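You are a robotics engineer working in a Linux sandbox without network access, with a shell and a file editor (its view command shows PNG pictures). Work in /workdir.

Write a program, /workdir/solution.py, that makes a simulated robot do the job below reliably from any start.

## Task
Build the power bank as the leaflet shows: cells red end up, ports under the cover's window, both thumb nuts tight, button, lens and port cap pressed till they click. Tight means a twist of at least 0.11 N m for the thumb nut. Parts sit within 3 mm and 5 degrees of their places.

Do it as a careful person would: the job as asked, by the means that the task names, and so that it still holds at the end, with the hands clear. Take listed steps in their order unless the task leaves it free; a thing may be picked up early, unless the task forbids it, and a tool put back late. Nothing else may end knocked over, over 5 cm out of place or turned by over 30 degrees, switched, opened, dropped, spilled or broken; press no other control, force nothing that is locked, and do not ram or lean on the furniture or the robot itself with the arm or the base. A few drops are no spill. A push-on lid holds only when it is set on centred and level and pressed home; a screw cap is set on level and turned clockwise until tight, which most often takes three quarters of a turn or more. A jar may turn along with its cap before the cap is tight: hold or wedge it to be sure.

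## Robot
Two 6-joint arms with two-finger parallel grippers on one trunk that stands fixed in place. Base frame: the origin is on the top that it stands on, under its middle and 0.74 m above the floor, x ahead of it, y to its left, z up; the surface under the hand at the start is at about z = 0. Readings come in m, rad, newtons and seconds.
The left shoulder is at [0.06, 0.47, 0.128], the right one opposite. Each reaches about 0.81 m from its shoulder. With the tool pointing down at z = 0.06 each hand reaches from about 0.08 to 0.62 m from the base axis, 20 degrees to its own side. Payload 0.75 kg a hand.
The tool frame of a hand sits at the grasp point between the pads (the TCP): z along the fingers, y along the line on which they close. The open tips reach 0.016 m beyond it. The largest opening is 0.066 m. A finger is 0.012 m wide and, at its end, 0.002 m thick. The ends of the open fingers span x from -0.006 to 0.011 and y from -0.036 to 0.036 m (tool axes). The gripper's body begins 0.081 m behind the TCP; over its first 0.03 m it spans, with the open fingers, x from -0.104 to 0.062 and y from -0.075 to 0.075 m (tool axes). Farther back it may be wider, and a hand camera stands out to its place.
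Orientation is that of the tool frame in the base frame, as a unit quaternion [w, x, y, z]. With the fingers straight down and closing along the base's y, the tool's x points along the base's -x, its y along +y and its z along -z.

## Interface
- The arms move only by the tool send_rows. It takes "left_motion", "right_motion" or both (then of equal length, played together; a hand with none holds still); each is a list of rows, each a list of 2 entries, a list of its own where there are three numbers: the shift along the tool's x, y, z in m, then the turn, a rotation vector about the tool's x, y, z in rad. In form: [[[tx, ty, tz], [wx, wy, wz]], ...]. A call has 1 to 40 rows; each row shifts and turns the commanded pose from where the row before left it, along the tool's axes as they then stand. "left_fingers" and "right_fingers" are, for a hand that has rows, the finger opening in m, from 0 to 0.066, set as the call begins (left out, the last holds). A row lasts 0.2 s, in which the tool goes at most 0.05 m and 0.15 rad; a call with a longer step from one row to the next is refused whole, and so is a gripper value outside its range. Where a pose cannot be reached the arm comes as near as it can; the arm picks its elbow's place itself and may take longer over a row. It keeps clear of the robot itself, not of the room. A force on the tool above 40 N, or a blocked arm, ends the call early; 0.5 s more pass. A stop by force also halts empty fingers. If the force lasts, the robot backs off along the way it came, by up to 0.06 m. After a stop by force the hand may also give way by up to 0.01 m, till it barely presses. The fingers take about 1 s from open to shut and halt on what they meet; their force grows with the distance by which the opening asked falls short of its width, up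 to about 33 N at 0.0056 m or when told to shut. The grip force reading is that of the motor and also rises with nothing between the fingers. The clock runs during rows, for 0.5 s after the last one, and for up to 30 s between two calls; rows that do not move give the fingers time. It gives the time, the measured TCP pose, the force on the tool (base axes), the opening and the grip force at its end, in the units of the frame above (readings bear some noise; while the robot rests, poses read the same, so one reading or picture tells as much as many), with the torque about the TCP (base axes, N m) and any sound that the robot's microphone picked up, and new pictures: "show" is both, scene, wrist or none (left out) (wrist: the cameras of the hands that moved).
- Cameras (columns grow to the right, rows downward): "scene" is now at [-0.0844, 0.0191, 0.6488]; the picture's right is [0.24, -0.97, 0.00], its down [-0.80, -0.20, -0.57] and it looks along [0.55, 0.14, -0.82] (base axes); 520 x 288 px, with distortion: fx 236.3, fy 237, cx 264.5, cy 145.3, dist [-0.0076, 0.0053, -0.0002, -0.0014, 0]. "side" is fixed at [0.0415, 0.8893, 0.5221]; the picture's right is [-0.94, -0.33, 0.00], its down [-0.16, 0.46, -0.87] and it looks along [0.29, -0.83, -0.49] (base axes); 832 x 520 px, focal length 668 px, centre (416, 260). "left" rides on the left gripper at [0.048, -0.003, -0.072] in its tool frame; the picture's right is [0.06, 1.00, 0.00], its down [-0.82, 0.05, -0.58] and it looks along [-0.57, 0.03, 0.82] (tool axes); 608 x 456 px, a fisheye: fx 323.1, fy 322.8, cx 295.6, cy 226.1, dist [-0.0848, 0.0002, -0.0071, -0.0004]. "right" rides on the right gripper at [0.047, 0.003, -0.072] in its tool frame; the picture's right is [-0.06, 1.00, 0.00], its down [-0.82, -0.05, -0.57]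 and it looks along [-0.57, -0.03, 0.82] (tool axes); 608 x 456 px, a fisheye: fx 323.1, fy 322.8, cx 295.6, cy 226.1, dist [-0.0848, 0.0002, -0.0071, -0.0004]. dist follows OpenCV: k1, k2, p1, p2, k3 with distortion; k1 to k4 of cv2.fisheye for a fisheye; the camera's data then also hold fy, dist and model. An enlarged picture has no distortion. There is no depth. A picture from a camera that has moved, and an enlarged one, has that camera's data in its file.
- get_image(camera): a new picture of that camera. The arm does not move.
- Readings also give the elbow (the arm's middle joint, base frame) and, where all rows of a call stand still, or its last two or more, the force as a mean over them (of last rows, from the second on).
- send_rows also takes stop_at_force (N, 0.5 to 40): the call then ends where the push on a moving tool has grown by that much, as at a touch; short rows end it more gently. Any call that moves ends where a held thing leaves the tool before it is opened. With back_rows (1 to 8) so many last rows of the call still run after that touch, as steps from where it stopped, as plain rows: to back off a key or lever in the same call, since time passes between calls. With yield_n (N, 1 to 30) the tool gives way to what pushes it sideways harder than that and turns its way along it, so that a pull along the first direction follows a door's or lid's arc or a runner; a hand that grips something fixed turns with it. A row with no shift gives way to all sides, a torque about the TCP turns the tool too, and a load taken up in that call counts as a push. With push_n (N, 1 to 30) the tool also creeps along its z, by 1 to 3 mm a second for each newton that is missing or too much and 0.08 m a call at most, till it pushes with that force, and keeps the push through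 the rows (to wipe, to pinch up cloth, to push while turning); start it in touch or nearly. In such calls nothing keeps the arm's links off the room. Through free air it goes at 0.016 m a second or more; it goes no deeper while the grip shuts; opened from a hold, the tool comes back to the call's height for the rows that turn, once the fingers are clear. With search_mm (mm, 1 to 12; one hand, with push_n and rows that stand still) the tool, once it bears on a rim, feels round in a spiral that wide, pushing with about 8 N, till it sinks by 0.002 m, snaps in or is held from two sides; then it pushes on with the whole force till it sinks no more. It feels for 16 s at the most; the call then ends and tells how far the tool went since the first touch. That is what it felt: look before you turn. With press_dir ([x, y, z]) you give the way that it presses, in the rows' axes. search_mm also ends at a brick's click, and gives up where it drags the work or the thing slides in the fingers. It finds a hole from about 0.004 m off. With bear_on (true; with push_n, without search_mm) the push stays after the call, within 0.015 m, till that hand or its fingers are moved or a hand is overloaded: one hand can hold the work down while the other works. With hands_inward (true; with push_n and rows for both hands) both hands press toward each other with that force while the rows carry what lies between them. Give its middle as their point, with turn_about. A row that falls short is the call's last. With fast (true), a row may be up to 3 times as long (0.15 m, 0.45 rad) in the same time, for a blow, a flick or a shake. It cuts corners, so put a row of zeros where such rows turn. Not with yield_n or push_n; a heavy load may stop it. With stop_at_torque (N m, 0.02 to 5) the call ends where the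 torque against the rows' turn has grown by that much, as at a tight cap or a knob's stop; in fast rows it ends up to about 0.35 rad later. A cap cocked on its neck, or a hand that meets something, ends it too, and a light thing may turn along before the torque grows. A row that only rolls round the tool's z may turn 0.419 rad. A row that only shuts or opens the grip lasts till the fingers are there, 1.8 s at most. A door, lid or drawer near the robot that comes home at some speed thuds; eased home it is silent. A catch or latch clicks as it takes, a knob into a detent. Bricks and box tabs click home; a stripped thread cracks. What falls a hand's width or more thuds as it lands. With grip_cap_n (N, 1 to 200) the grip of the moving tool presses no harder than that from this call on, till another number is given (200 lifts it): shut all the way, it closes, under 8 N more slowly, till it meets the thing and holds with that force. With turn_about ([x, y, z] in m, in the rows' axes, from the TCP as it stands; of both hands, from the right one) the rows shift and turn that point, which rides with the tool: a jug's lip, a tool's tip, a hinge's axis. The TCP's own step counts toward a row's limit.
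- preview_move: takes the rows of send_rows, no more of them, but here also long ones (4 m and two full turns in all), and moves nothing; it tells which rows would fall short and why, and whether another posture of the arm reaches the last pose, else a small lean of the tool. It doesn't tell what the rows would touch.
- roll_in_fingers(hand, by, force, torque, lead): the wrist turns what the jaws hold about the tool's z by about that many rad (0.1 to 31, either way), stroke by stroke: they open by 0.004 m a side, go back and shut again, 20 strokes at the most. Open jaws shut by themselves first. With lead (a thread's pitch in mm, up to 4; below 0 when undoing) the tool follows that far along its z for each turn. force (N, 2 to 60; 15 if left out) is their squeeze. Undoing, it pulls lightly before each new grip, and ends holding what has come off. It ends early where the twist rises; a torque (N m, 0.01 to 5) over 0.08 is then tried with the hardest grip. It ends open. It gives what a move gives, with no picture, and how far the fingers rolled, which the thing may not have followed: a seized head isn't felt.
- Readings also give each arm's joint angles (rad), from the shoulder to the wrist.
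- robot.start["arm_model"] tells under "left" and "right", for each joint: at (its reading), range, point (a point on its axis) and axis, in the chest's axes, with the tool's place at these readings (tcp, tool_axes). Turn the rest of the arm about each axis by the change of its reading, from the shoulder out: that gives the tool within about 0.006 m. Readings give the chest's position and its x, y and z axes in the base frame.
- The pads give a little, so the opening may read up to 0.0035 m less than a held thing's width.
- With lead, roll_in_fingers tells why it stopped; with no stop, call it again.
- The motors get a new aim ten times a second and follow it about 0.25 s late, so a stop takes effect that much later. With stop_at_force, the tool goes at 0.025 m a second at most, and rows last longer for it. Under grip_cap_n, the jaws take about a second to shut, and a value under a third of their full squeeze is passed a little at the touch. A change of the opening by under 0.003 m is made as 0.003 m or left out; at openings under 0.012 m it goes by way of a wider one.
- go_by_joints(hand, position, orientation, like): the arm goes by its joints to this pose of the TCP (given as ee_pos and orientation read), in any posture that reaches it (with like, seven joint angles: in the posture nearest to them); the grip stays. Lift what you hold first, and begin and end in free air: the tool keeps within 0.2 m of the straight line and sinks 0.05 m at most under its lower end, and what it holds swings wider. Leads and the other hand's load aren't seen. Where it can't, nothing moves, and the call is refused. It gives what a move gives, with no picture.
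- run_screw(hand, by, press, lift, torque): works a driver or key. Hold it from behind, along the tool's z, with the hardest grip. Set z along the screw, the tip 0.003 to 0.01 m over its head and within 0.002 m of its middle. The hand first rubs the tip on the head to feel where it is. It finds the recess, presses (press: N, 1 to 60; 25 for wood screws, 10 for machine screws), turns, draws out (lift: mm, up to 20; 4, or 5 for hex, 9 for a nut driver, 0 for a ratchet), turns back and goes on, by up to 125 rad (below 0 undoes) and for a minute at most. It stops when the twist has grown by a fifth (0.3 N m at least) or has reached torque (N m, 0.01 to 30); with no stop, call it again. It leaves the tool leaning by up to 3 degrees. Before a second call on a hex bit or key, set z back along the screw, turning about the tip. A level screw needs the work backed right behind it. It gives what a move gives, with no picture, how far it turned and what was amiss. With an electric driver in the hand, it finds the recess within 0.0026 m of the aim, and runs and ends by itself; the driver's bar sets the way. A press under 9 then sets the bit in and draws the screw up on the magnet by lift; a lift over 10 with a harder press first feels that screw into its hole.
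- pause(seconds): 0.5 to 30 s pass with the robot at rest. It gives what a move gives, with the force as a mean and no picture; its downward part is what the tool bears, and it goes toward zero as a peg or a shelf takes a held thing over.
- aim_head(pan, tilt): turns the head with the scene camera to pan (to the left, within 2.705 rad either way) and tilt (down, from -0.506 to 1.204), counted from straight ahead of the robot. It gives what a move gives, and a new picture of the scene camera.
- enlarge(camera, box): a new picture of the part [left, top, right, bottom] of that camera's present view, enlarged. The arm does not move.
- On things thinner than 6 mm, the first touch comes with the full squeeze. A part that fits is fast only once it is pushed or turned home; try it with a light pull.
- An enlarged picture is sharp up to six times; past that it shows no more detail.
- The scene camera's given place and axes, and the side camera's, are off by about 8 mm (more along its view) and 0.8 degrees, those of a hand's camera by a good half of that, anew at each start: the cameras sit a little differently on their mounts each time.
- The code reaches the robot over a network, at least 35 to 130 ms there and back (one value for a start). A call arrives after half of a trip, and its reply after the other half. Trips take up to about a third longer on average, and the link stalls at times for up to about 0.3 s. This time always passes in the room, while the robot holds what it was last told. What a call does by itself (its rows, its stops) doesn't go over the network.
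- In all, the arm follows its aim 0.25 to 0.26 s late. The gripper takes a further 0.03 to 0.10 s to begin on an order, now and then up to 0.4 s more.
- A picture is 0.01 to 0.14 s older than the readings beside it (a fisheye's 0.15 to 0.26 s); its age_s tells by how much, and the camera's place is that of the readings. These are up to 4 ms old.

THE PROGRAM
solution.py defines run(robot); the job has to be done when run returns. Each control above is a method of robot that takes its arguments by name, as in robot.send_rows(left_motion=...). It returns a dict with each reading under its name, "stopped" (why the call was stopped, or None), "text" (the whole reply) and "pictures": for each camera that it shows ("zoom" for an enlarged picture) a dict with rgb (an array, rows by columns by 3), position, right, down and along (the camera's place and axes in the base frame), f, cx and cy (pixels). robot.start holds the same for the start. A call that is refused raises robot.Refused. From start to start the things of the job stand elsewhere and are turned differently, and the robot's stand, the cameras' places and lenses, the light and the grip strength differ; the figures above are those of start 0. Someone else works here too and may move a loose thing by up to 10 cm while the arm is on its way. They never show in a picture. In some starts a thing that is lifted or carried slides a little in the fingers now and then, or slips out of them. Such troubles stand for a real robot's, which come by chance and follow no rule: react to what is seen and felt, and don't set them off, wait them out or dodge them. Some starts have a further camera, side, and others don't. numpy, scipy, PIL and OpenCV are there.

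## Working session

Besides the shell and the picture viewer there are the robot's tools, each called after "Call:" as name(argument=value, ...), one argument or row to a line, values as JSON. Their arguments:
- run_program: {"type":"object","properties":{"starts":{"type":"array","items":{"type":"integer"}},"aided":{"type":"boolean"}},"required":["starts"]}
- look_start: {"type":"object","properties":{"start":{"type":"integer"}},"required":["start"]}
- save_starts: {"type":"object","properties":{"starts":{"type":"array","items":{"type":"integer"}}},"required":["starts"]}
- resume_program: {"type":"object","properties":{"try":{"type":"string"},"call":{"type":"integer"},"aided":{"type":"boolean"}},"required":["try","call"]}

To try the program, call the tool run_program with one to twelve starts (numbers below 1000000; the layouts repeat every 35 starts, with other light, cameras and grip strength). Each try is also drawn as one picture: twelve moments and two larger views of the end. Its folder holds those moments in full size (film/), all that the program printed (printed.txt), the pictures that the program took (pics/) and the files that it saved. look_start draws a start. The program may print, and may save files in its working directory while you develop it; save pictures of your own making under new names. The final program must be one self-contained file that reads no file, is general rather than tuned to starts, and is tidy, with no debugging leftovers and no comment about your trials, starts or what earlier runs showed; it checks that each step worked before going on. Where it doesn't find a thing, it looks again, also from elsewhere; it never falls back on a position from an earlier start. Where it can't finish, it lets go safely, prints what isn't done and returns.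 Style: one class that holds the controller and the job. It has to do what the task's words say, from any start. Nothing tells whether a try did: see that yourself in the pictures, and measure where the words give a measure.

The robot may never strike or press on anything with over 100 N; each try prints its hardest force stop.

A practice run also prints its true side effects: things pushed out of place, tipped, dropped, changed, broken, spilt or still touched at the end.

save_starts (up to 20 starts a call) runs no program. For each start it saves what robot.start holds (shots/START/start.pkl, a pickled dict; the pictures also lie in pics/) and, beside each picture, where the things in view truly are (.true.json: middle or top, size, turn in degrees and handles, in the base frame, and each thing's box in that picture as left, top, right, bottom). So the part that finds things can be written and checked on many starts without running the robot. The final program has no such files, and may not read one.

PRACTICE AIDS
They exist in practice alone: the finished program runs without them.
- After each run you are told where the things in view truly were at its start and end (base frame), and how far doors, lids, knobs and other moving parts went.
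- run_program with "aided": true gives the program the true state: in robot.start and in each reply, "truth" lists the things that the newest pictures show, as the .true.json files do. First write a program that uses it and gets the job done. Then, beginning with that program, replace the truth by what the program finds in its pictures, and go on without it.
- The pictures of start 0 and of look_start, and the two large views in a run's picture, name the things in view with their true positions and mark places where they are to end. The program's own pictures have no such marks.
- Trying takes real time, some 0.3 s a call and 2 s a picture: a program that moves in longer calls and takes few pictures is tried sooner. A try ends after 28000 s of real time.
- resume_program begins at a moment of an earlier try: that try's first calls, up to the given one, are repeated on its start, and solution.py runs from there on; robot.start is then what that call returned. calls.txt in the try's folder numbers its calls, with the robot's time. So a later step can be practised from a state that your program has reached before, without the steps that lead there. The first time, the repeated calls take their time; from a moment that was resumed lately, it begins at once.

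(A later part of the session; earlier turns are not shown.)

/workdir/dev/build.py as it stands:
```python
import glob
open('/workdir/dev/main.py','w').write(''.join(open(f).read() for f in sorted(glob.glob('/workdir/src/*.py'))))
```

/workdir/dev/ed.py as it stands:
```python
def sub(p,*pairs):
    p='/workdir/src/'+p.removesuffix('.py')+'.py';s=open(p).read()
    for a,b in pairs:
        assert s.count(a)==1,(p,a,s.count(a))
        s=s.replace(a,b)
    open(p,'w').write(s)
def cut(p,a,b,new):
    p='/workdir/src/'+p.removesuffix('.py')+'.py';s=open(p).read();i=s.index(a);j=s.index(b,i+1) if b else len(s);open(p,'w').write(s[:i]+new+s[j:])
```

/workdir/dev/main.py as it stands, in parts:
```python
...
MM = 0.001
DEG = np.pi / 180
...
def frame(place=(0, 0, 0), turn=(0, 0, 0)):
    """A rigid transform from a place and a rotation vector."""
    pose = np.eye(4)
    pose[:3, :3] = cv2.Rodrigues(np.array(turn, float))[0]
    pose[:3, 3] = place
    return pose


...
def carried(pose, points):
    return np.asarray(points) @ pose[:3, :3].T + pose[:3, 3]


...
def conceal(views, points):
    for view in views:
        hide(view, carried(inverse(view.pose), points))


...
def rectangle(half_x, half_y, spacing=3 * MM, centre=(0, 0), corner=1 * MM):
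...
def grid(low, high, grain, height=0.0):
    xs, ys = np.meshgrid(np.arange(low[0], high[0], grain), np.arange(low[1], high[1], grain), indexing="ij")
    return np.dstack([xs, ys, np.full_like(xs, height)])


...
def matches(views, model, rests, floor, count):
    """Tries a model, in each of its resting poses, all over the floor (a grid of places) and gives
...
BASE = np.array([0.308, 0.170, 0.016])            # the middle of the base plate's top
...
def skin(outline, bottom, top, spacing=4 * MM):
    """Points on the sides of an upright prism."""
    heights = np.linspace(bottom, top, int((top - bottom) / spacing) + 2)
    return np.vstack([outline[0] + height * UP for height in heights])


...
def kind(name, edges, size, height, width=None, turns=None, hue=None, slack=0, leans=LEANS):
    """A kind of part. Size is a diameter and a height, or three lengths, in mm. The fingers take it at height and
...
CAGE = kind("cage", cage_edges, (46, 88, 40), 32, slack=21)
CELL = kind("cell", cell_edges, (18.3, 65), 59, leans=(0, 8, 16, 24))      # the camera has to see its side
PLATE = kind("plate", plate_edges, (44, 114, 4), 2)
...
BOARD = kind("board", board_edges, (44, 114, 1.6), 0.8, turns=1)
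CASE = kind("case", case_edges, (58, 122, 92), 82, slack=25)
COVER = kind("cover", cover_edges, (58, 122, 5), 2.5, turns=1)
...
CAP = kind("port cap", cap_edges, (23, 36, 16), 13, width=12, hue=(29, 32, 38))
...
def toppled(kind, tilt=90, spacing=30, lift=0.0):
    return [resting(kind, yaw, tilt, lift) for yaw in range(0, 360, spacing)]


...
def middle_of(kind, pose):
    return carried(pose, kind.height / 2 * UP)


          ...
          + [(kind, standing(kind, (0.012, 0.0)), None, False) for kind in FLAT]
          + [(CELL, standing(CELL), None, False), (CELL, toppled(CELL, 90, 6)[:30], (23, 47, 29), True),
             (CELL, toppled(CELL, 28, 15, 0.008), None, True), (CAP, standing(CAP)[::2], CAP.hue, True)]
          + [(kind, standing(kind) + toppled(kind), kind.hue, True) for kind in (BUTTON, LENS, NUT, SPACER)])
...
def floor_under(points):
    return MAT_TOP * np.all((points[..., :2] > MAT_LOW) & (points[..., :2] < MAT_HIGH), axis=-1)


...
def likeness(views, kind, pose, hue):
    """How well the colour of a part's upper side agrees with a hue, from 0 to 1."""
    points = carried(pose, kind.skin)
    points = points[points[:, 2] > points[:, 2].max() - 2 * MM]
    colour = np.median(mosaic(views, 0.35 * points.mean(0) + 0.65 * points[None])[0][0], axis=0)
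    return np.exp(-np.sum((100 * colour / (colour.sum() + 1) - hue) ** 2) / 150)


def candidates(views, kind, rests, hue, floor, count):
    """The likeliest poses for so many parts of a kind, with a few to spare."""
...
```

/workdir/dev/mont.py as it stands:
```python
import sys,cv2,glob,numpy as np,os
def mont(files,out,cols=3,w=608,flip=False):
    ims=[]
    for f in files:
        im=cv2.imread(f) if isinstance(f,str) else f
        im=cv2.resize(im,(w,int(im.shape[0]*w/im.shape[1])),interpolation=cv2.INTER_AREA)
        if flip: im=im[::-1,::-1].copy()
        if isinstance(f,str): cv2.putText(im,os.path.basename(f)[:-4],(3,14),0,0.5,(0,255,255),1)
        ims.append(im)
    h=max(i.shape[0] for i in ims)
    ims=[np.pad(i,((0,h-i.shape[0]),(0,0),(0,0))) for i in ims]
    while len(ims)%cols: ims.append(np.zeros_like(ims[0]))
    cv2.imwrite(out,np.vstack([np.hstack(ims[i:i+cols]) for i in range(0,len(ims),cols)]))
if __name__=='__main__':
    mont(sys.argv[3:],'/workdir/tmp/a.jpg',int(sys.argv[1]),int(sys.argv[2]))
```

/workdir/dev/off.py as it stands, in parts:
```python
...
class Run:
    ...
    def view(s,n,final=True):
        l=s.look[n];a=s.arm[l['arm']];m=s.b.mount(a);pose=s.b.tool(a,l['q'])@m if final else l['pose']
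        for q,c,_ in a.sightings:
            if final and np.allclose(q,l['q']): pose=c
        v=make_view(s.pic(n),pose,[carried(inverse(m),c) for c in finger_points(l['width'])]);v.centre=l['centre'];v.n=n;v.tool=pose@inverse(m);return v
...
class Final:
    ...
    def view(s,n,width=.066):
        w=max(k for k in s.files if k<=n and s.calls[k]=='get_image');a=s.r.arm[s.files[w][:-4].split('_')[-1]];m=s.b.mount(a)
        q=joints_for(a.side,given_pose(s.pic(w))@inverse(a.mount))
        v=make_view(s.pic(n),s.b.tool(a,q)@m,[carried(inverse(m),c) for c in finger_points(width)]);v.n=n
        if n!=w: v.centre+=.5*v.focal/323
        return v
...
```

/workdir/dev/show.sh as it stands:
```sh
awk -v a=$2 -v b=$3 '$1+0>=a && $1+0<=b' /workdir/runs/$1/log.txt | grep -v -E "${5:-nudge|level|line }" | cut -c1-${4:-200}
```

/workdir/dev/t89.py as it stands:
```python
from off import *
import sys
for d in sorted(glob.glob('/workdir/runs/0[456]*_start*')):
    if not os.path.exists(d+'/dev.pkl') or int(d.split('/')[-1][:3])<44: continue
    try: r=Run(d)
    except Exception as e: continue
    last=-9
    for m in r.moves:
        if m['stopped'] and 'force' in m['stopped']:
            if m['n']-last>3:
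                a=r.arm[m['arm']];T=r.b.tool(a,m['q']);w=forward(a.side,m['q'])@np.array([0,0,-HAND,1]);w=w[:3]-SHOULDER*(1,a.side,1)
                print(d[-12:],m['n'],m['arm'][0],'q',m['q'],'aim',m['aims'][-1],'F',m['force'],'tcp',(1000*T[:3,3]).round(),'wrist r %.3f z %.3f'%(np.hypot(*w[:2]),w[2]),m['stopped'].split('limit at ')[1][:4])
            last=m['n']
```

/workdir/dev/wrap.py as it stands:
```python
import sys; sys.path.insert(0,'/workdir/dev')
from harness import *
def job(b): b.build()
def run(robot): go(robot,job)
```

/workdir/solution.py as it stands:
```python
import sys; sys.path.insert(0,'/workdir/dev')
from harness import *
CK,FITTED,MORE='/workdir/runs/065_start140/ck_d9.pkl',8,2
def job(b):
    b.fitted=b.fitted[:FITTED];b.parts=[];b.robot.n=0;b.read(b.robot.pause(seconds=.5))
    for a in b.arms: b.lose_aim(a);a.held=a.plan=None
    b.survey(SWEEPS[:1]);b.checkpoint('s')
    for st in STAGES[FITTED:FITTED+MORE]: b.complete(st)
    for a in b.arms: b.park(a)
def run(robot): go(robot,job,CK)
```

```bash
cd /workdir/dev; python3 - <<'E'
from ed import *
sub('b_kit',("""    points = points[points[:, 2] > points[:, 2].max() - 2 * MM]
""","""    points = points[points[:, 2] > min(points[:, 2].max() - 2 * MM, points[:, 2].min() + 0.03)]
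"""),("""CELL = kind("cell", cell_edges, (18.3, 65), 59, leans=(0, 8, 16, 24))      # the camera has to see its side""",
"""CELL = kind("cell", cell_edges, (18.3, 65), 59, hue=(23, 47, 29), leans=(0, 8, 16, 24))      # to see its side"""),
("""(CELL, toppled(CELL, 90, 6)[:30], (23, 47, 29), True),
             (CELL, toppled(CELL, 28, 15, 0.008), None, True), (CAP,""","""(CELL, toppled(CELL, 90, 6)[:30], CELL.hue, True),
             (CELL, toppled(CELL, 28, 15, 0.008), CELL.hue, True), (CAP,"""))
E
python3 build.py; cat > t95.py <<'E'
from off import *
r=Run('067_start140')
for a,b in((0,43),(136,175)):
  vs=[r.view(l['n']) for l in r.looks if a<l['n']<=b and l['box'] is None];print(len(vs))
  floor = grid((0.08, -0.28), (0.55, 0.61), 1.5 * MM);floor[..., 2] = floor_under(floor)
  conceal(vs,carried(frame(BASE),skin(rectangle(.03,.062),0,.065,.06)))
  for k,p in((COVER,(.418,.01,.02)),(BOARD,(.331,.01,.02)),(CASE,(.413,.405,.008))): conceal(vs,carried(frame(p),k.skin))
  rests=toppled(CELL,28,15,.008)
  print([(round(float(s),2),round(likeness(vs,CELL,p,CELL.hue),2),(1000*middle_of(CELL,p)).round(),round(np.arctan2(p[0,2],-p[1,2])/DEG)) for s,p in matches(vs,CELL.edges,rests,floor,14)])
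  print([(1000*middle_of(CELL,p)).round() for p in candidates(vs,CELL,rests,CELL.hue,floor,1)])
E
python3 t95.py
```

```text
12
[(0.49, np.float64(0.25), array([392.,  37.,  49.]), -150), (0.48, np.float64(0.08), array([374.,  61.,  49.]), 45), (0.47, np.float64(0.07), array([400.,  49.,  49.]), -90), (0.46, np.float64(0.05), array([370.,  50.,  49.]), 90), (0.46, np.float64(0.09), array([385.,  65.,  49.]), 0), (0.44, np.float64(0.06), array([394.,  92.,  49.]), 135), (0.43, np.float64(0.2), array([392.,  62.,  49.]), -30), (0.42, np.float64(0.04), array([385.,  92.,  49.]), 135), (0.42, np.float64(0.14), array([397., 116.,  49.]), 30), (0.41, np.float64(0.58), array([241., 332.,  49.]), 75), (0.41, np.float64(0.19), array([251., 353.,  49.]), 165), (0.41, np.float64(0.42), array([217., 353.,  49.]), -15), (0.4, np.float64(0.07), array([404., 119.,  49.]), 0), (0.4, np.float64(0.96), array([229., 335.,  49.]), -105)]
[array([229., 335.,  49.])]
12
[(0.5, np.float64(0.18), array([392.,  37.,  49.]), -150), (0.48, np.float64(0.09), array([374.,  61.,  49.]), 45), (0.47, np.float64(0.09), array([400.,  50.,  49.]), -90), (0.47, np.float64(0.08), array([370.,  52.,  49.]), 90), (0.46, np.float64(0.33), array([385.,  35.,  49.]), 180), (0.43, np.float64(0.24), array([392.,  64.,  49.]), -30), (0.42, np.float64(0.59), array([ 269., -143.,   41.]), -90), (0.41, np.float64(0.04), array([397.,  89.,  49.]), 150), (0.41, np.float64(0.04), array([404.,  88.,  49.]), 180), (0.41, np.float64(0.55), array([241., 332.,  49.]), 75), (0.41, np.float64(0.89), array([226., 347.,  49.]), -60), (0.41, np.float64(0.41), array([217., 353.,  49.]), -15), (0.4, np.float64(0.04), array([385.,  92.,  49.]), 135), (0.4, np.float64(0.13), array([397., 116.,  49.]), 30)]
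[array([229., 335.,  49.]), array([226., 347.,  49.])]
```

```bash
cd /workdir; python3 dev/build.py; cp dev/wrap.py solution.py; cp -r src tmp/src_068
```

```text
(no output)
```

Call:
run_program(
  starts=[146,147,148,149,150,151,152,153,154,155,156,157],
)

```text
start 146: the program ran to its end; ended at 1762 s after 1131 calls; force stops 0; side effects: none; picture: runs/068_start146/film.png
truly, at the start (base frame, m): cell cage middle [0.418, 0.27, 0.028], turned -90.0 degrees; cell middle [0.239, 0.469, 0.041], turned -2.0 degrees; cell middle [0.248, 0.39, 0.041], turned -90.0 degrees; cell middle [0.248, 0.34, 0.041], turned -90.0 degrees; cell middle [0.278, 0.305, 0.041], turned -134.0 degrees; cell middle [0.337, 0.469, 0.041], turned 103.0 degrees; cell middle [0.3, 0.39, 0.041], turned -90.0 degrees; cell middle [0.3, 0.34, 0.041], turned -90.0 degrees; cell middle [0.328, 0.28, 0.041], turned 5.0 degrees; contact plate middle [0.251, 0.01, 0.022], turned -90.0 degrees; spacer middle [0.232, -0.115, 0.014], turned -130.0 degrees; spacer middle [0.327, -0.103, 0.014], turned 163.0 degrees; charger board middle [0.331, 0.01, 0.026], turned -90.0 degrees; orange case middle [0.413, 0.405, 0.054], turned -90.0 degrees; top cover middle [0.418, 0.01, 0.026], turned -90.0 degrees; thumb nut middle [0.293, -0.136, 0.015], turned -106.0 degrees
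truly, at the end (base frame, m): cell cage middle [0.308, 0.17, 0.036], turned -90.0 degrees; cell middle [0.297, 0.201, 0.048], turned -99.0 degrees; cell middle [0.319, 0.202, 0.048], turned -138.0 degrees; cell middle [0.297, 0.138, 0.048], turned -87.0 degrees; cell middle [0.297, 0.16, 0.048], turned -147.0 degrees; cell middle [0.318, 0.181, 0.048], turned 11.0 degrees; cell middle [0.319, 0.159, 0.048], turned -159.0 degrees; cell middle [0.297, 0.18, 0.048], turned -86.0 degrees; cell middle [0.318, 0.138, 0.048], turned -87.0 degrees; contact plate middle [0.308, 0.17, 0.083], turned -91.0 degrees; spacer middle [0.308, 0.222, 0.091], turned 42.0 degrees; spacer middle [0.307, 0.118, 0.091], turned 138.0 degrees; charger board middle [0.307, 0.17, 0.103], turned -91.0 degrees; orange case middle [0.307, 0.17, 0.062], turned -91.0 degrees; top cover middle [0.307, 0.17, 0.113], turned -91.0 degrees; thumb nut middle [0.308, 0.222, 0.119], turned -150.0 degrees
The power bank is built.
fitted 20 cpu 80.2 clock 1762 calls 1131

start 147: the program ran to its end; ended at 1731 s after 1076 calls; force stops 0; side effects: none; picture: runs/068_start147/film.png
truly, at the start (base frame, m): cell cage middle [0.442, 0.265, 0.028], turned -77.0 degrees; cell middle [0.278, 0.477, 0.041], turned -171.0 degrees; cell middle [0.248, 0.39, 0.041], turned -90.0 degrees; cell middle [0.248, 0.34, 0.041], turned -90.0 degrees; cell middle [0.248, 0.29, 0.041], turned -90.0 degrees; cell middle [0.3, 0.44, 0.041], turned -90.0 degrees; cell middle [0.3, 0.39, 0.041], turned -90.0 degrees; cell middle [0.3, 0.34, 0.041], turned -90.0 degrees; cell middle [0.321, 0.285, 0.041], turned -159.0 degrees; contact plate middle [0.251, 0.01, 0.022], turned -90.0 degrees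; spacer middle [0.24, -0.15, 0.006], turned 0.0 degrees; spacer middle [0.312, -0.12, 0.014], turned -169.0 degrees; charger board middle [0.331, 0.01, 0.026], turned -90.0 degrees; orange case middle [0.413, 0.405, 0.054], turned -90.0 degrees; top cover middle [0.418, 0.01, 0.026], turned -90.0 degrees; thumb nut middle [0.254, -0.074, 0.015], turned 12.0 degrees
truly, at the end (base frame, m): cell cage middle [0.308, 0.171, 0.036], turned -91.0 degrees; cell middle [0.297, 0.16, 0.048], turned 146.0 degrees; cell middle [0.318, 0.139, 0.048], turned 160.0 degrees; cell middle [0.319, 0.202, 0.048], turned -123.0 degrees; cell middle [0.319, 0.181, 0.048], turned -129.0 degrees; cell middle [0.297, 0.181, 0.048], turned -17.0 degrees; cell middle [0.319, 0.16, 0.048], turned -170.0 degrees; cell middle [0.298, 0.202, 0.048], turned -14.0 degrees; cell middle [0.296, 0.139, 0.048], turned -158.0 degrees; contact plate middle [0.308, 0.171, 0.083], turned -91.0 degrees; spacer middle [0.307, 0.119, 0.091], turned 34.0 degrees; spacer middle [0.309, 0.222, 0.091], turned -6.0 degrees; charger board middle [0.308, 0.17, 0.103], turned -91.0 degrees; orange case middle [0.308, 0.171, 0.062], turned -91.0 degrees; top cover middle [0.308, 0.17, 0.113], turned -91.0 degrees; thumb nut middle [0.309, 0.223, 0.119], turned -30.0 degrees
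621 stage 14 MISHAP the hand does not get over it
cover: the hand does not get over it
The power bank is built.
fitted 20 cpu 85.9 clock 1731 calls 1076

start 148: the program ran to its end; ended at 1669 s after 990 calls; force stops 0; side effects: none; picture: runs/068_start148/film.png
truly, at the start (base frame, m): cell cage middle [0.448, 0.253, 0.028], turned -65.0 degrees; cell middle [0.26, 0.516, 0.041], turned 142.0 degrees; cell middle [0.248, 0.44, 0.041], turned -90.0 degrees; cell middle [0.248, 0.39, 0.041], turned -90.0 degrees; cell middle [0.248, 0.34, 0.041], turned -90.0 degrees; cell middle [0.3, 0.49, 0.041], turned -90.0 degrees; cell middle [0.332, 0.442, 0.041], turned 93.0 degrees; cell middle [0.3, 0.39, 0.041], turned -90.0 degrees; cell middle [0.3, 0.34, 0.041], turned -90.0 degrees; contact plate middle [0.251, 0.06, 0.022], turned -90.0 degrees; spacer middle [0.275, -0.097, 0.006], turned 125.0 degrees; spacer middle [0.238, -0.105, 0.006], turned -176.0 degrees; charger board middle [0.331, 0.06, 0.026], turned -90.0 degrees; orange case middle [0.413, 0.455, 0.054], turned -90.0 degrees; top cover middle [0.418, 0.06, 0.026], turned -90.0 degrees; thumb nut middle [0.336, -0.075, 0.015], turned -62.0 degrees
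truly, at the end (base frame, m): cell cage middle [0.308, 0.22, 0.036], turned 89.0 degrees; cell middle [0.318, 0.209, 0.048], turned 34.0 degrees; cell middle [0.298, 0.209, 0.048], turned -132.0 degrees; cell middle [0.298, 0.23, 0.048], turned -87.0 degrees; cell middle [0.298, 0.252, 0.048], turned 11.0 degrees; cell middle [0.318, 0.188, 0.048], turned 137.0 degrees; cell middle [0.319, 0.23, 0.048], turned 11.0 degrees; cell middle [0.319, 0.251, 0.048], turned -125.0 degrees; cell middle [0.297, 0.188, 0.048], turned -87.0 degrees; contact plate middle [0.308, 0.219, 0.083], turned -91.0 degrees; spacer middle [0.307, 0.167, 0.091], turned 73.0 degrees; spacer middle [0.309, 0.271, 0.091], turned -133.0 degrees; charger board middle [0.308, 0.219, 0.103], turned -91.0 degrees; orange case middle [0.308, 0.22, 0.062], turned -91.0 degrees; top cover middle [0.308, 0.219, 0.113], turned -91.0 degrees; thumb nut middle [0.309, 0.271, 0.119], turned -91.0 degrees
The power bank is built.
fitted 20 cpu 89.4 clock 1669 calls 990

start 149: the program ran to its end; ended at 1754 s after 1028 calls; force stops 0; side effects: none; picture: runs/068_start149/film.png
truly, at the start (base frame, m): cell cage middle [0.418, 0.22, 0.028], turned -90.0 degrees; cell middle [0.248, 0.39, 0.041], turned -90.0 degrees; cell middle [0.248, 0.34, 0.041], turned -90.0 degrees; cell middle [0.248, 0.29, 0.041], turned -90.0 degrees; cell middle [0.248, 0.24, 0.041], turned -90.0 degrees; cell middle [0.3, 0.39, 0.041], turned -90.0 degrees; cell middle [0.331, 0.341, 0.041], turned 103.0 degrees; cell middle [0.3, 0.29, 0.041], turned -90.0 degrees; cell middle [0.3, 0.24, 0.041], turned -90.0 degrees; contact plate middle [0.251, -0.04, 0.022], turned -90.0 degrees;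 spacer middle [0.316, -0.197, 0.006], turned 180.0 degrees; spacer middle [0.276, -0.197, 0.006], turned 174.0 degrees; charger board middle [0.331, -0.04, 0.026], turned -90.0 degrees; orange case middle [0.421, 0.346, 0.054], turned -1.0 degrees; top cover middle [0.418, -0.04, 0.026], turned -90.0 degrees; thumb nut middle [0.214, -0.136, 0.015], turned 7.0 degrees
truly, at the end (base frame, m): cell cage middle [0.309, 0.119, 0.036], turned -91.0 degrees; cell middle [0.319, 0.108, 0.048], turned -151.0 degrees; cell middle [0.298, 0.109, 0.048], turned -100.0 degrees; cell middle [0.298, 0.13, 0.048], turned 4.0 degrees; cell middle [0.319, 0.129, 0.048], turned -132.0 degrees; cell middle [0.319, 0.087, 0.048], turned 166.0 degrees; cell middle [0.299, 0.151, 0.048], turned 153.0 degrees; cell middle [0.319, 0.151, 0.048], turned -117.0 degrees; cell middle [0.298, 0.087, 0.048], turned -103.0 degrees; contact plate middle [0.308, 0.119, 0.083], turned -90.0 degrees; spacer middle [0.309, 0.171, 0.091], turned -85.0 degrees; spacer middle [0.308, 0.067, 0.091], turned 123.0 degrees; charger board middle [0.308, 0.119, 0.103], turned -90.0 degrees; orange case middle [0.309, 0.119, 0.062], turned -90.0 degrees; top cover middle [0.309, 0.118, 0.113], turned -91.0 degrees; thumb nut middle [0.309, 0.171, 0.119], turned -117.0 degrees
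207 stage 1 JAM
The power bank is built.
fitted 20 cpu 106.1 clock 1754 calls 1028

start 150: the program ran to its end; ended at 1746 s after 1090 calls; force stops 1, the hardest at 40 N; side effects: none; picture: runs/068_start150/film.png
truly, at the start (base frame, m): cell cage middle [0.425, 0.313, 0.028], turned 38.0 degrees; cell middle [0.21, 0.522, 0.041], turned 124.0 degrees; cell middle [0.248, 0.44, 0.041], turned -90.0 degrees; cell middle [0.248, 0.39, 0.041], turned -90.0 degrees; cell middle [0.248, 0.34, 0.041], turned -90.0 degrees; cell middle [0.275, 0.488, 0.041], turned 136.0 degrees; cell middle [0.3, 0.44, 0.041], turned -90.0 degrees; cell middle [0.3, 0.39, 0.041], turned -90.0 degrees; cell middle [0.3, 0.34, 0.041], turned -90.0 degrees; contact plate middle [0.251, 0.06, 0.022], turned -90.0 degrees; spacer middle [0.33, -0.1, 0.006], turned -122.0 degrees; spacer middle [0.305, -0.053, 0.014], turned -59.0 degrees; charger board middle [0.331, 0.06, 0.026], turned -90.0 degrees; orange case middle [0.413, 0.455, 0.054], turned -90.0 degrees; top cover middle [0.418, 0.06, 0.026], turned -90.0 degrees; thumb nut middle [0.224, -0.103, 0.009], turned -2.0 degrees
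truly, at the end (base frame, m): cell cage middle [0.308, 0.22, 0.036], turned 89.0 degrees; cell middle [0.297, 0.252, 0.048], turned 32.0 degrees; cell middle [0.297, 0.231, 0.048], turned -103.0 degrees; cell middle [0.318, 0.188, 0.048], turned 170.0 degrees; cell middle [0.296, 0.189, 0.048], turned -86.0 degrees; cell middle [0.319, 0.231, 0.048], turned 38.0 degrees; cell middle [0.297, 0.21, 0.048], turned -135.0 degrees; cell middle [0.318, 0.209, 0.048], turned -170.0 degrees; cell middle [0.318, 0.252, 0.048], turned -123.0 degrees; contact plate middle [0.308, 0.22, 0.083], turned -91.0 degrees; spacer middle [0.307, 0.168, 0.091], turned -157.0 degrees; spacer middle [0.309, 0.272, 0.091], turned 44.0 degrees; charger board middle [0.307, 0.22, 0.103], turned -91.0 degrees; orange case middle [0.308, 0.22, 0.062], turned -91.0 degrees; top cover middle [0.308, 0.22, 0.113], turned -91.0 degrees; thumb nut middle [0.307, 0.168, 0.119], turned -154.0 degrees
448 stage 6 JAM
The power bank is built.
fitted 20 cpu 97.5 clock 1746 calls 1090

start 151: the program ran to its end; ended at 1658 s after 1046 calls; force stops 0; side effects: none; picture: runs/068_start151/film.png
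truly, at the start (base frame, m): cell cage middle [0.456, 0.28, 0.028], turned -91.0 degrees; cell middle [0.222, 0.46, 0.041], turned 5.0 degrees; cell middle [0.248, 0.39, 0.041], turned -90.0 degrees; cell middle [0.248, 0.34, 0.041], turned -90.0 degrees; cell middle [0.248, 0.29, 0.041], turned -90.0 degrees; cell middle [0.3, 0.44, 0.041], turned -90.0 degrees; cell middle [0.3, 0.39, 0.041], turned -90.0 degrees; cell middle [0.3, 0.34, 0.041], turned -90.0 degrees; cell middle [0.327, 0.288, 0.041], turned -17.0 degrees; contact plate middle [0.251, 0.01, 0.022], turned -90.0 degrees; spacer middle [0.217, -0.077, 0.014], turned 161.0 degrees; spacer middle [0.324, -0.122, 0.014], turned 56.0 degrees; charger board middle [0.331, 0.01, 0.026], turned -90.0 degrees; orange case middle [0.413, 0.405, 0.054], turned -90.0 degrees; top cover middle [0.418, 0.01, 0.026], turned -90.0 degrees; thumb nut middle [0.291, -0.122, 0.015], turned 170.0 degrees
truly, at the end (base frame, m): cell cage middle [0.308, 0.169, 0.036], turned -90.0 degrees; cell middle [0.298, 0.2, 0.048], turned -87.0 degrees; cell middle [0.319, 0.159, 0.048], turned -155.0 degrees; cell middle [0.298, 0.137, 0.048], turned -87.0 degrees; cell middle [0.298, 0.158, 0.048], turned -104.0 degrees; cell middle [0.319, 0.18, 0.048], turned -169.0 degrees; cell middle [0.319, 0.137, 0.048], turned 166.0 degrees; cell middle [0.319, 0.201, 0.048], turned -119.0 degrees; cell middle [0.298, 0.179, 0.048], turned -18.0 degrees; contact plate middle [0.309, 0.169, 0.083], turned -91.0 degrees; spacer middle [0.309, 0.221, 0.091], turned 56.0 degrees; spacer middle [0.308, 0.117, 0.091], turned 56.0 degrees; charger board middle [0.308, 0.169, 0.103], turned -91.0 degrees; orange case middle [0.308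, 0.169, 0.062], turned -90.0 degrees; top cover middle [0.308, 0.169, 0.113], turned -91.0 degrees; thumb nut middle [0.309, 0.221, 0.119], turned 87.0 degrees
195 stage 1 MISHAP it slipped out of the fingers
cell: it slipped out of the fingers
The power bank is built.
fitted 20 cpu 69.8 clock 1658 calls 1046

start 152: the program ran to its end; ended at 1848 s after 1056 calls; force stops 0; side effects: none; picture: runs/068_start152/film.png
truly, at the start (base frame, m): cell cage middle [0.418, 0.22, 0.028], turned -90.0 degrees; cell middle [0.222, 0.4, 0.041], turned -124.0 degrees; cell middle [0.248, 0.34, 0.041], turned -90.0 degrees; cell middle [0.248, 0.29, 0.041], turned -90.0 degrees; cell middle [0.248, 0.24, 0.041], turned -90.0 degrees; cell middle [0.3, 0.39, 0.041], turned -90.0 degrees; cell middle [0.3, 0.34, 0.041], turned -90.0 degrees; cell middle [0.3, 0.29, 0.041], turned -90.0 degrees; cell middle [0.3, 0.24, 0.041], turned -90.0 degrees; contact plate middle [0.251, -0.04, 0.022], turned -90.0 degrees; spacer middle [0.208, -0.201, 0.006], turned 111.0 degrees; spacer middle [0.201, -0.134, 0.006], turned 88.0 degrees; charger board middle [0.331, -0.04, 0.026], turned -90.0 degrees; orange case middle [0.413, 0.355, 0.054], turned -90.0 degrees; top cover middle [0.418, -0.04, 0.026], turned -90.0 degrees; thumb nut middle [0.334, -0.202, 0.009], turned 179.0 degrees
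truly, at the end (base frame, m): cell cage middle [0.309, 0.118, 0.036], turned -90.0 degrees; cell middle [0.299, 0.15, 0.048], turned 118.0 degrees; cell middle [0.32, 0.15, 0.048], turned -116.0 degrees; cell middle [0.299, 0.087, 0.048], turned -101.0 degrees; cell middle [0.32, 0.129, 0.048], turned -133.0 degrees; cell middle [0.319, 0.086, 0.048], turned 164.0 degrees; cell middle [0.299, 0.107, 0.048], turned -101.0 degrees; cell middle [0.299, 0.129, 0.048], turned 2.0 degrees; cell middle [0.32, 0.108, 0.048], turned -148.0 degrees; contact plate middle [0.309, 0.119, 0.083], turned -90.0 degrees; spacer middle [0.309, 0.171, 0.091], turned -22.0 degrees; spacer middle [0.308, 0.067, 0.091], turned 45.0 degrees; charger board middle [0.309, 0.119, 0.103], turned -90.0 degrees; orange case middle [0.309, 0.119, 0.062], turned -90.0 degrees; top cover middle [0.308, 0.118, 0.113], turned -90.0 degrees; thumb nut middle [0.308, 0.067, 0.119], turned 32.0 degrees
The power bank is built.
fitted 20 cpu 123.5 clock 1848 calls 1056

start 153: the program ran to its end; ended at 2047 s after 1226 calls; force stops 0; side effects: none; picture: runs/068_start153/film.png
truly, at the start (base frame, m): cell cage middle [0.454, 0.426, 0.028], turned -121.0 degrees; cell middle [0.252, 0.573, 0.009], turned 0.0 degrees; cell middle [0.248, 0.44, 0.041], turned -90.0 degrees; cell middle [0.248, 0.39, 0.041], turned -90.0 degrees; cell middle [0.248, 0.34, 0.041], turned -90.0 degrees; cell middle [0.3, 0.49, 0.041], turned -90.0 degrees; cell middle [0.3, 0.44, 0.041], turned -90.0 degrees; cell middle [0.282, 0.377, 0.041], turned 167.0 degrees; cell middle [0.293, 0.305, 0.041], turned 20.0 degrees; contact plate middle [0.251, 0.06, 0.022], turned -90.0 degrees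; spacer middle [0.281, -0.017, 0.014], turned -27.0 degrees; spacer middle [0.201, -0.009, 0.006], turned 90.0 degrees; charger board middle [0.331, 0.06, 0.026], turned -90.0 degrees; orange case middle [0.362, 0.444, 0.054], turned 90.0 degrees; top cover middle [0.418, 0.06, 0.026], turned -90.0 degrees; thumb nut middle [0.316, -0.082, 0.015], turned 61.0 degrees
truly, at the end (base frame, m): cell cage middle [0.308, 0.219, 0.036], turned 90.0 degrees; cell middle [0.297, 0.251, 0.048], turned 73.0 degrees; cell middle [0.318, 0.209, 0.048], turned -168.0 degrees; cell middle [0.318, 0.188, 0.048], turned 171.0 degrees; cell middle [0.319, 0.23, 0.048], turned -146.0 degrees; cell middle [0.319, 0.251, 0.048], turned -162.0 degrees; cell middle [0.297, 0.188, 0.048], turned -121.0 degrees; cell middle [0.297, 0.209, 0.048], turned 147.0 degrees; cell middle [0.297, 0.23, 0.048], turned 28.0 degrees; contact plate middle [0.308, 0.22, 0.083], turned -90.0 degrees; spacer middle [0.309, 0.271, 0.091], turned -61.0 degrees; spacer middle [0.308, 0.168, 0.091], turned 126.0 degrees; charger board middle [0.308, 0.22, 0.103], turned -90.0 degrees; orange case middle [0.308, 0.22, 0.062], turned 90.0 degrees; top cover middle [0.308, 0.22, 0.113], turned -90.0 degrees; thumb nut middle [0.309, 0.272, 0.119], turned -43.0 degrees
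240 stage 2 MISHAP it slipped out of the fingers
cell: it slipped out of the fingers
422 stage 6 MISHAP it slipped out of the fingers
cell: it slipped out of the fingers
The power bank is built.
fitted 20 cpu 199.4 clock 2046 calls 1226

start 154: the program ran to its end; ended at 1655 s after 1044 calls; force stops 0; side effects: none; picture: runs/068_start154/film.png
truly, at the start (base frame, m): cell cage middle [0.437, 0.278, 0.028], turned -37.0 degrees; cell middle [0.248, 0.44, 0.041], turned -90.0 degrees; cell middle [0.248, 0.39, 0.041], turned -90.0 degrees; cell middle [0.248, 0.34, 0.041], turned -90.0 degrees; cell middle [0.248, 0.29, 0.041], turned -90.0 degrees; cell middle [0.279, 0.429, 0.041], turned 105.0 degrees; cell middle [0.3, 0.39, 0.041], turned -90.0 degrees; cell middle [0.3, 0.34, 0.041], turned -90.0 degrees; cell middle [0.339, 0.292, 0.041], turned 95.0 degrees; contact plate middle [0.251, 0.01, 0.022], turned -90.0 degrees; spacer middle [0.254, -0.117, 0.014], turned 166.0 degrees; spacer middle [0.293, -0.165, 0.006], turned 103.0 degrees; charger board middle [0.331, 0.01, 0.026], turned -90.0 degrees; orange case middle [0.413, 0.405, 0.054], turned -90.0 degrees; top cover middle [0.418, 0.01, 0.026], turned -90.0 degrees; thumb nut middle [0.213, -0.086, 0.015], turned -157.0 degrees
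truly, at the end (base frame, m): cell cage middle [0.308, 0.169, 0.036], turned -91.0 degrees; cell middle [0.32, 0.201, 0.048], turned -144.0 degrees; cell middle [0.319, 0.18, 0.048], turned -171.0 degrees; cell middle [0.297, 0.138, 0.048], turned -82.0 degrees; cell middle [0.318, 0.138, 0.048], turned -172.0 degrees; cell middle [0.297, 0.159, 0.048], turned 78.0 degrees; cell middle [0.298, 0.18, 0.048], turned -109.0 degrees; cell middle [0.298, 0.201, 0.048], turned 6.0 degrees; cell middle [0.319, 0.158, 0.048], turned 33.0 degrees; contact plate middle [0.309, 0.17, 0.083], turned -91.0 degrees; spacer middle [0.309, 0.221, 0.091], turned -29.0 degrees; spacer middle [0.308, 0.117, 0.091], turned 45.0 degrees; charger board middle [0.308, 0.17, 0.103], turned -91.0 degrees; orange case middle [0.308, 0.169, 0.062], turned -91.0 degrees; top cover middle [0.308, 0.17, 0.113], turned -91.0 degrees; thumb nut middle [0.309, 0.221, 0.119], turned 147.0 degrees
735 stage 16 MISHAP it is no longer where it was seen
thumb nut: it is no longer where it was seen
The power bank is built.
fitted 20 cpu 68.8 clock 1655 calls 1044

start 155: the program ran to its end; ended at 1704 s after 1050 calls; force stops 0; side effects: none; picture: runs/068_start155/film.png
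truly, at the start (base frame, m): cell cage middle [0.418, 0.27, 0.028], turned -90.0 degrees; cell middle [0.234, 0.466, 0.041], turned 139.0 degrees; cell middle [0.248, 0.39, 0.041], turned -90.0 degrees; cell middle [0.248, 0.34, 0.041], turned -90.0 degrees; cell middle [0.248, 0.29, 0.041], turned -90.0 degrees; cell middle [0.279, 0.45, 0.041], turned -11.0 degrees; cell middle [0.3, 0.39, 0.041], turned -90.0 degrees; cell middle [0.3, 0.34, 0.041], turned -90.0 degrees; cell middle [0.303, 0.264, 0.041], turned -20.0 degrees; contact plate middle [0.251, 0.01, 0.022], turned -90.0 degrees; spacer middle [0.322, -0.125, 0.014], turned 106.0 degrees; spacer middle [0.239, -0.137, 0.014], turned 13.0 degrees; charger board middle [0.331, 0.01, 0.026], turned -90.0 degrees; orange case middle [0.413, 0.405, 0.054], turned -90.0 degrees; top cover middle [0.418, 0.01, 0.026], turned -90.0 degrees; thumb nut middle [0.274, -0.103, 0.015], turned 134.0 degrees
truly, at the end (base frame, m): cell cage middle [0.308, 0.17, 0.036], turned 89.0 degrees; cell middle [0.298, 0.202, 0.048], turned 2.0 degrees; cell middle [0.318, 0.159, 0.048], turned -164.0 degrees; cell middle [0.297, 0.138, 0.048], turned -85.0 degrees; cell middle [0.318, 0.18, 0.048], turned -128.0 degrees; cell middle [0.296, 0.16, 0.048], turned -57.0 degrees; cell middle [0.297, 0.181, 0.048], turned -6.0 degrees; cell middle [0.318, 0.138, 0.048], turned -177.0 degrees; cell middle [0.319, 0.201, 0.048], turned -39.0 degrees; contact plate middle [0.308, 0.17, 0.083], turned -91.0 degrees; spacer middle [0.309, 0.222, 0.091], turned -89.0 degrees; spacer middle [0.307, 0.118, 0.091], turned 17.0 degrees; charger board middle [0.308, 0.17, 0.103], turned -91.0 degrees; orange case middle [0.308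, 0.17, 0.062], turned -91.0 degrees; top cover middle [0.308, 0.169, 0.113], turned -91.0 degrees; thumb nut middle [0.309, 0.222, 0.119], turned 93.0 degrees
166 stage 0 MISHAP it is no longer where it was seen
cage: it is no longer where it was seen
699 stage 15 JAM
The power bank is built.
fitted 20 cpu 67.5 clock 1704 calls 1050

start 156: the program ran to its end; ended at 1939 s after 1204 calls; force stops 0; side effects: none; picture: runs/068_start156/film.png
truly, at the start (base frame, m): cell cage middle [0.418, 0.22, 0.028], turned -90.0 degrees; cell middle [0.248, 0.39, 0.041], turned -90.0 degrees; cell middle [0.248, 0.34, 0.041], turned -90.0 degrees; cell middle [0.248, 0.29, 0.041], turned -90.0 degrees; cell middle [0.248, 0.24, 0.041], turned -90.0 degrees; cell middle [0.3, 0.39, 0.041], turned -90.0 degrees; cell middle [0.331, 0.342, 0.041], turned 171.0 degrees; cell middle [0.3, 0.29, 0.041], turned -90.0 degrees; cell middle [0.331, 0.206, 0.041], turned -63.0 degrees; contact plate middle [0.251, -0.04, 0.022], turned -90.0 degrees; spacer middle [0.262, -0.163, 0.014], turned 37.0 degrees; spacer middle [0.2, -0.086, 0.006], turned 147.0 degrees; charger board middle [0.331, -0.04, 0.026], turned -90.0 degrees; orange case middle [0.413, 0.355, 0.054], turned -90.0 degrees; top cover middle [0.418, -0.04, 0.026], turned -90.0 degrees; thumb nut middle [0.318, -0.183, 0.015], turned -35.0 degrees
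truly, at the end (base frame, m): cell cage middle [0.308, 0.12, 0.036], turned -91.0 degrees; cell middle [0.319, 0.152, 0.048], turned -142.0 degrees; cell middle [0.297, 0.088, 0.048], turned -87.0 degrees; cell middle [0.297, 0.109, 0.048], turned -84.0 degrees; cell middle [0.298, 0.13, 0.048], turned -79.0 degrees; cell middle [0.319, 0.109, 0.048], turned -169.0 degrees; cell middle [0.319, 0.13, 0.048], turned 98.0 degrees; cell middle [0.319, 0.088, 0.048], turned -176.0 degrees; cell middle [0.298, 0.152, 0.048], turned 72.0 degrees; contact plate middle [0.308, 0.12, 0.083], turned -91.0 degrees; spacer middle [0.309, 0.171, 0.091], turned 111.0 degrees; spacer middle [0.307, 0.068, 0.091], turned 175.0 degrees; charger board middle [0.309, 0.12, 0.103], turned -91.0 degrees; orange case middle [0.308, 0.12, 0.062], turned -91.0 degrees; top cover middle [0.308, 0.119, 0.113], turned -91.0 degrees; thumb nut middle [0.307, 0.068, 0.119], turned -131.0 degrees
709 stage 13 JAM
The power bank is built.
fitted 20 cpu 137.8 clock 1938 calls 1204

start 157: the program ran to its end; ended at 1931 s after 1173 calls; force stops 0; side effects: none; picture: runs/068_start157/film.png
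truly, at the start (base frame, m): cell cage middle [0.407, 0.242, 0.028], turned -49.0 degrees; cell middle [0.186, 0.521, 0.009], turned 33.0 degrees; cell middle [0.264, 0.407, 0.041], turned -146.0 degrees; cell middle [0.248, 0.34, 0.041], turned -90.0 degrees; cell middle [0.248, 0.29, 0.041], turned -90.0 degrees; cell middle [0.334, 0.453, 0.041], turned -154.0 degrees; cell middle [0.3, 0.39, 0.041], turned -90.0 degrees; cell middle [0.3, 0.34, 0.041], turned -90.0 degrees; cell middle [0.3, 0.29, 0.041], turned -90.0 degrees; contact plate middle [0.251, 0.01, 0.022], turned -90.0 degrees; spacer middle [0.246, -0.119, 0.014], turned -11.0 degrees; spacer middle [0.198, -0.132, 0.006], turned -61.0 degrees; charger board middle [0.331, 0.01, 0.026], turned -90.0 degrees; orange case middle [0.447, 0.405, 0.054], turned -114.0 degrees; top cover middle [0.418, 0.01, 0.026], turned -90.0 degrees; thumb nut middle [0.292, -0.127, 0.015], turned -70.0 degrees
truly, at the end (base frame, m): cell cage middle [0.308, 0.169, 0.036], turned -91.0 degrees; cell middle [0.297, 0.201, 0.048], turned -61.0 degrees; cell middle [0.319, 0.2, 0.048], turned 173.0 degrees; cell middle [0.319, 0.158, 0.048], turned -146.0 degrees; cell middle [0.318, 0.137, 0.048], turned -172.0 degrees; cell middle [0.319, 0.18, 0.048], turned 120.0 degrees; cell middle [0.297, 0.138, 0.048], turned -115.0 degrees; cell middle [0.297, 0.159, 0.048], turned -102.0 degrees; cell middle [0.298, 0.18, 0.048], turned -84.0 degrees; contact plate middle [0.309, 0.169, 0.083], turned -91.0 degrees; spacer middle [0.309, 0.221, 0.091], turned 148.0 degrees; spacer middle [0.308, 0.117, 0.091], turned -27.0 degrees; charger board middle [0.308, 0.17, 0.103], turned -91.0 degrees; orange case middle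 [0.308, 0.169, 0.062], turned 89.0 degrees; top cover middle [0.309, 0.17, 0.113], turned -91.0 degrees; thumb nut middle [0.309, 0.221, 0.119], turned 169.0 degrees
236 stage 2 MISHAP it slipped out of the fingers
cell: it slipped out of the fingers
408 stage 5 JAM
524 stage 8 MISHAP it is no longer where it was seen
cell: it is no longer where it was seen
The power bank is built.
fitted 20 cpu 109.3 clock 1931 calls 1173
```

```bash
cd /workdir/dev; sh show.sh 068_start147 605 622 200 "nudge|level" ; grep -B6 -A3 "stopped: .*force" ../runs/068_start150/log.txt | cut -c1-200; python3 t89.py | tail -8 | cut -c1-260; cat ends.py
```

```text
608 stack [-0.6   1.25 -0.2   0.   -0.    3.31] 0.94 48
608 inspect case [-0.2   0.15 -0.47 -1.51  3.44  3.54] 0.86
608 PLAN left cover fit 3.7 alpha 8 [418.     9.94  19.88] [307.4  171.25 115.3 ] tilts 8 8
612 measure cover [ 0.31 -0.02  0.25 -3.56 -2.32 -4.94] 0.76 0.98
614 line 0 [-3.77  4.03  0.  ] -0.8
615 line 1 [ 0.66 -0.6   0.01] 3.2
616 line 2 [-0.78  0.46  0.01] -5.9
617 line 3 [ 1.06 -0.53  0.02] 4.5
618 line 4 [-2.21  1.38  0.  ] -7.1
619 line 5 [ 0.53 -0.72 -0.01] 7.3
620 line 6 [ 2.22 -1.2  -0.01] 6.6
621 line 7 [-1.92  2.25  0.01] -9.9
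621 MISHAP the hand does not get over it
988    nudge [ 0.   27.53  0.    0.    0.    0.  ] [-0.1  25.79 -0.4   0.3   0.08  0.73]
988 touch [ 0.44  0.06 -1.27 -3.08  2.57  6.17] [-2.1  2.4  4. ]
989 push 14 [ 0.32 -0.05 -1.53 -3.5   3.71  6.49] [ 0.9 -0.8 18.1]
990 push 21 [-0.27  0.3  -1.74 -1.43  5.86  8.01] [-2.6  3.1 19.7]
991 push 27 [-0.55  0.26 -1.99  0.08  5.39  7.49] [ 0.9 -0.6 28.2]
992 push 32 [-0.86  0.22 -2.52  1.12  6.03  6.86] [ 0.6 -1.6 35.5]
  [993] stopped: stopped in row 2 (left hand): the force on the tool passed its limit at 40 N (the readings are from after the stop); the commanded pose is now the mea
993 TEXT {'heard': 'snap'} clock: 1597.2 | left joints allow a turn about the tool's z of: [2.269, -3.665] | heard: snap | stops so far: 1, the hardest at 40 N | stopped in row 2 (left hand): the forc
993 push 42 [ 0.79  0.1  -1.77 -3.82 -1.58  7.68] [ 3.2 -1.6  2.9]
999 stack [ -1.46   0.77   0.78  -0.05  -0.1  -18.3 ] 0.77 176
065_start141 619 l q [ 0.    0.06  2.14 -0.38  1.5  -0.42] aim [ 0.01  0.17  2.21 -0.4   1.31 -0.31] F [-1.8  0.6  0.1] tcp [279. 539.  85.] wrist r 0.319 z 0.119 47 N
065_start143 654 l q [ 0.77  0.03  1.9   0.04  1.21 -0.76] aim [ 0.77  0.07  1.95  0.04  1.13 -0.76] F [-4.9  2.2 -3.9] tcp [308. 168. 122.] wrist r 0.349 z 0.194 43 N
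065_start144 1831 l q [ 0.91  0.18  1.64 -0.01  1.33 -0.71] aim [ 0.91  0.24  1.68 -0.01  1.33 -0.71] F [-0.1  0.   2.7] tcp [307. 156. 141.] wrist r 0.402 z 0.212 46 N
065_start145 602 l q [-0.04  0.01  2.22 -0.33  1.37 -0.46] aim [-0.04  0.08  2.24 -0.33  1.32 -0.41] F [-5.   2.4  1.9] tcp [273. 541.  70.] wrist r 0.300 z 0.115 64 N
065_start145 606 l q [-0.05  0.01  2.24 -0.33  1.28 -0.46] aim [-0.04  0.07  2.27 -0.34  1.21 -0.38] F [ 1.1 -0.5  0.2] tcp [283. 542.  61.] wrist r 0.296 z 0.112 47 N
065_start145 675 l q [-0.02  0.06  2.15 -0.36  1.54 -0.43] aim [-0.    0.17  2.19 -0.37  1.42 -0.36] F [-4.1 -0.2 -0.5] tcp [271. 542.  89.] wrist r 0.318 z 0.118 64 N
065_start145 679 l q [-0.02  0.05  2.16 -0.37  1.49 -0.43] aim [ 0.    0.17  2.21 -0.37  1.32 -0.32] F [-4.3 -0.7  0.2] tcp [276. 544.  84.] wrist r 0.315 z 0.117 49 N
068_start150 993 l q [ 0.81  0.02  1.84  0.04  1.24 -0.69] aim [ 0.82  0.08  1.87  0.04  1.25 -0.69] F [ 3.2 -1.6  2.9] tcp [307. 156. 141.] wrist r 0.354 z 0.213 40 N
"""ends.py RUN: for each try, the close-up with most red rings and the last close-up."""
import sys,glob,cv2,numpy as np
from PIL import Image,ImageDraw
runs=sorted(glob.glob(f'/workdir/runs/{sys.argv[1]}_start*'));W=230;cols=6
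sheet=Image.new('RGB',(W*cols,W*2*((len(runs)+cols-1)//cols)))
def rings(p):
    a=np.array(Image.open(p).convert('RGB')).astype(int);m=((a[...,0]>1.7*a[...,1])&(a[...,0]>1.7*a[...,2])&(a[...,0]>70)&(a[...,1]<1.35*a[...,2]+8)).astype(np.uint8)
    cs,h=cv2.findContours(m,cv2.RETR_CCOMP,cv2.CHAIN_APPROX_SIMPLE)
    pts=[c[:,0].mean(0) for c,k in zip(cs,h[0] if h is not None else []) if k[3]>=0 and cv2.contourArea(c)>25]
    return len(pts),pts
for i,r in enumerate(runs):
    zs=[p for _,p in sorted((int(p.split('/')[-1].split('_')[0]),p) for p in glob.glob(r+'/pics/*_zoom.png'))]
    rs=[rings(p) for p in zs];k=max(range(int(.6*len(zs))),key=lambda k:(min(rs[k][0],8),k))
    for j,p in enumerate((zs[k],zs[-1])):
        im=Image.open(p).convert('RGB');w,h=im.size
        if j==0: c=np.mean(rs[k][1],0);im=im.crop((c[0]-.25*w,c[1]-.25*h,c[0]+.25*w,c[1]+.25*h))
        else: im=im.crop((.12*w,0,.88*w,.76*h))
        im=im.resize((W,W));ImageDraw.Draw(im).text((3,3),r.split('start')[-1],fill='yellow');sheet.paste(im,(i%cols*W,(i//cols*2+j)*W))
    print(r.split('/')[-1],rs[k][0],end='; ')
sheet.save('/workdir/tmp/a.jpg',quality=88)
```

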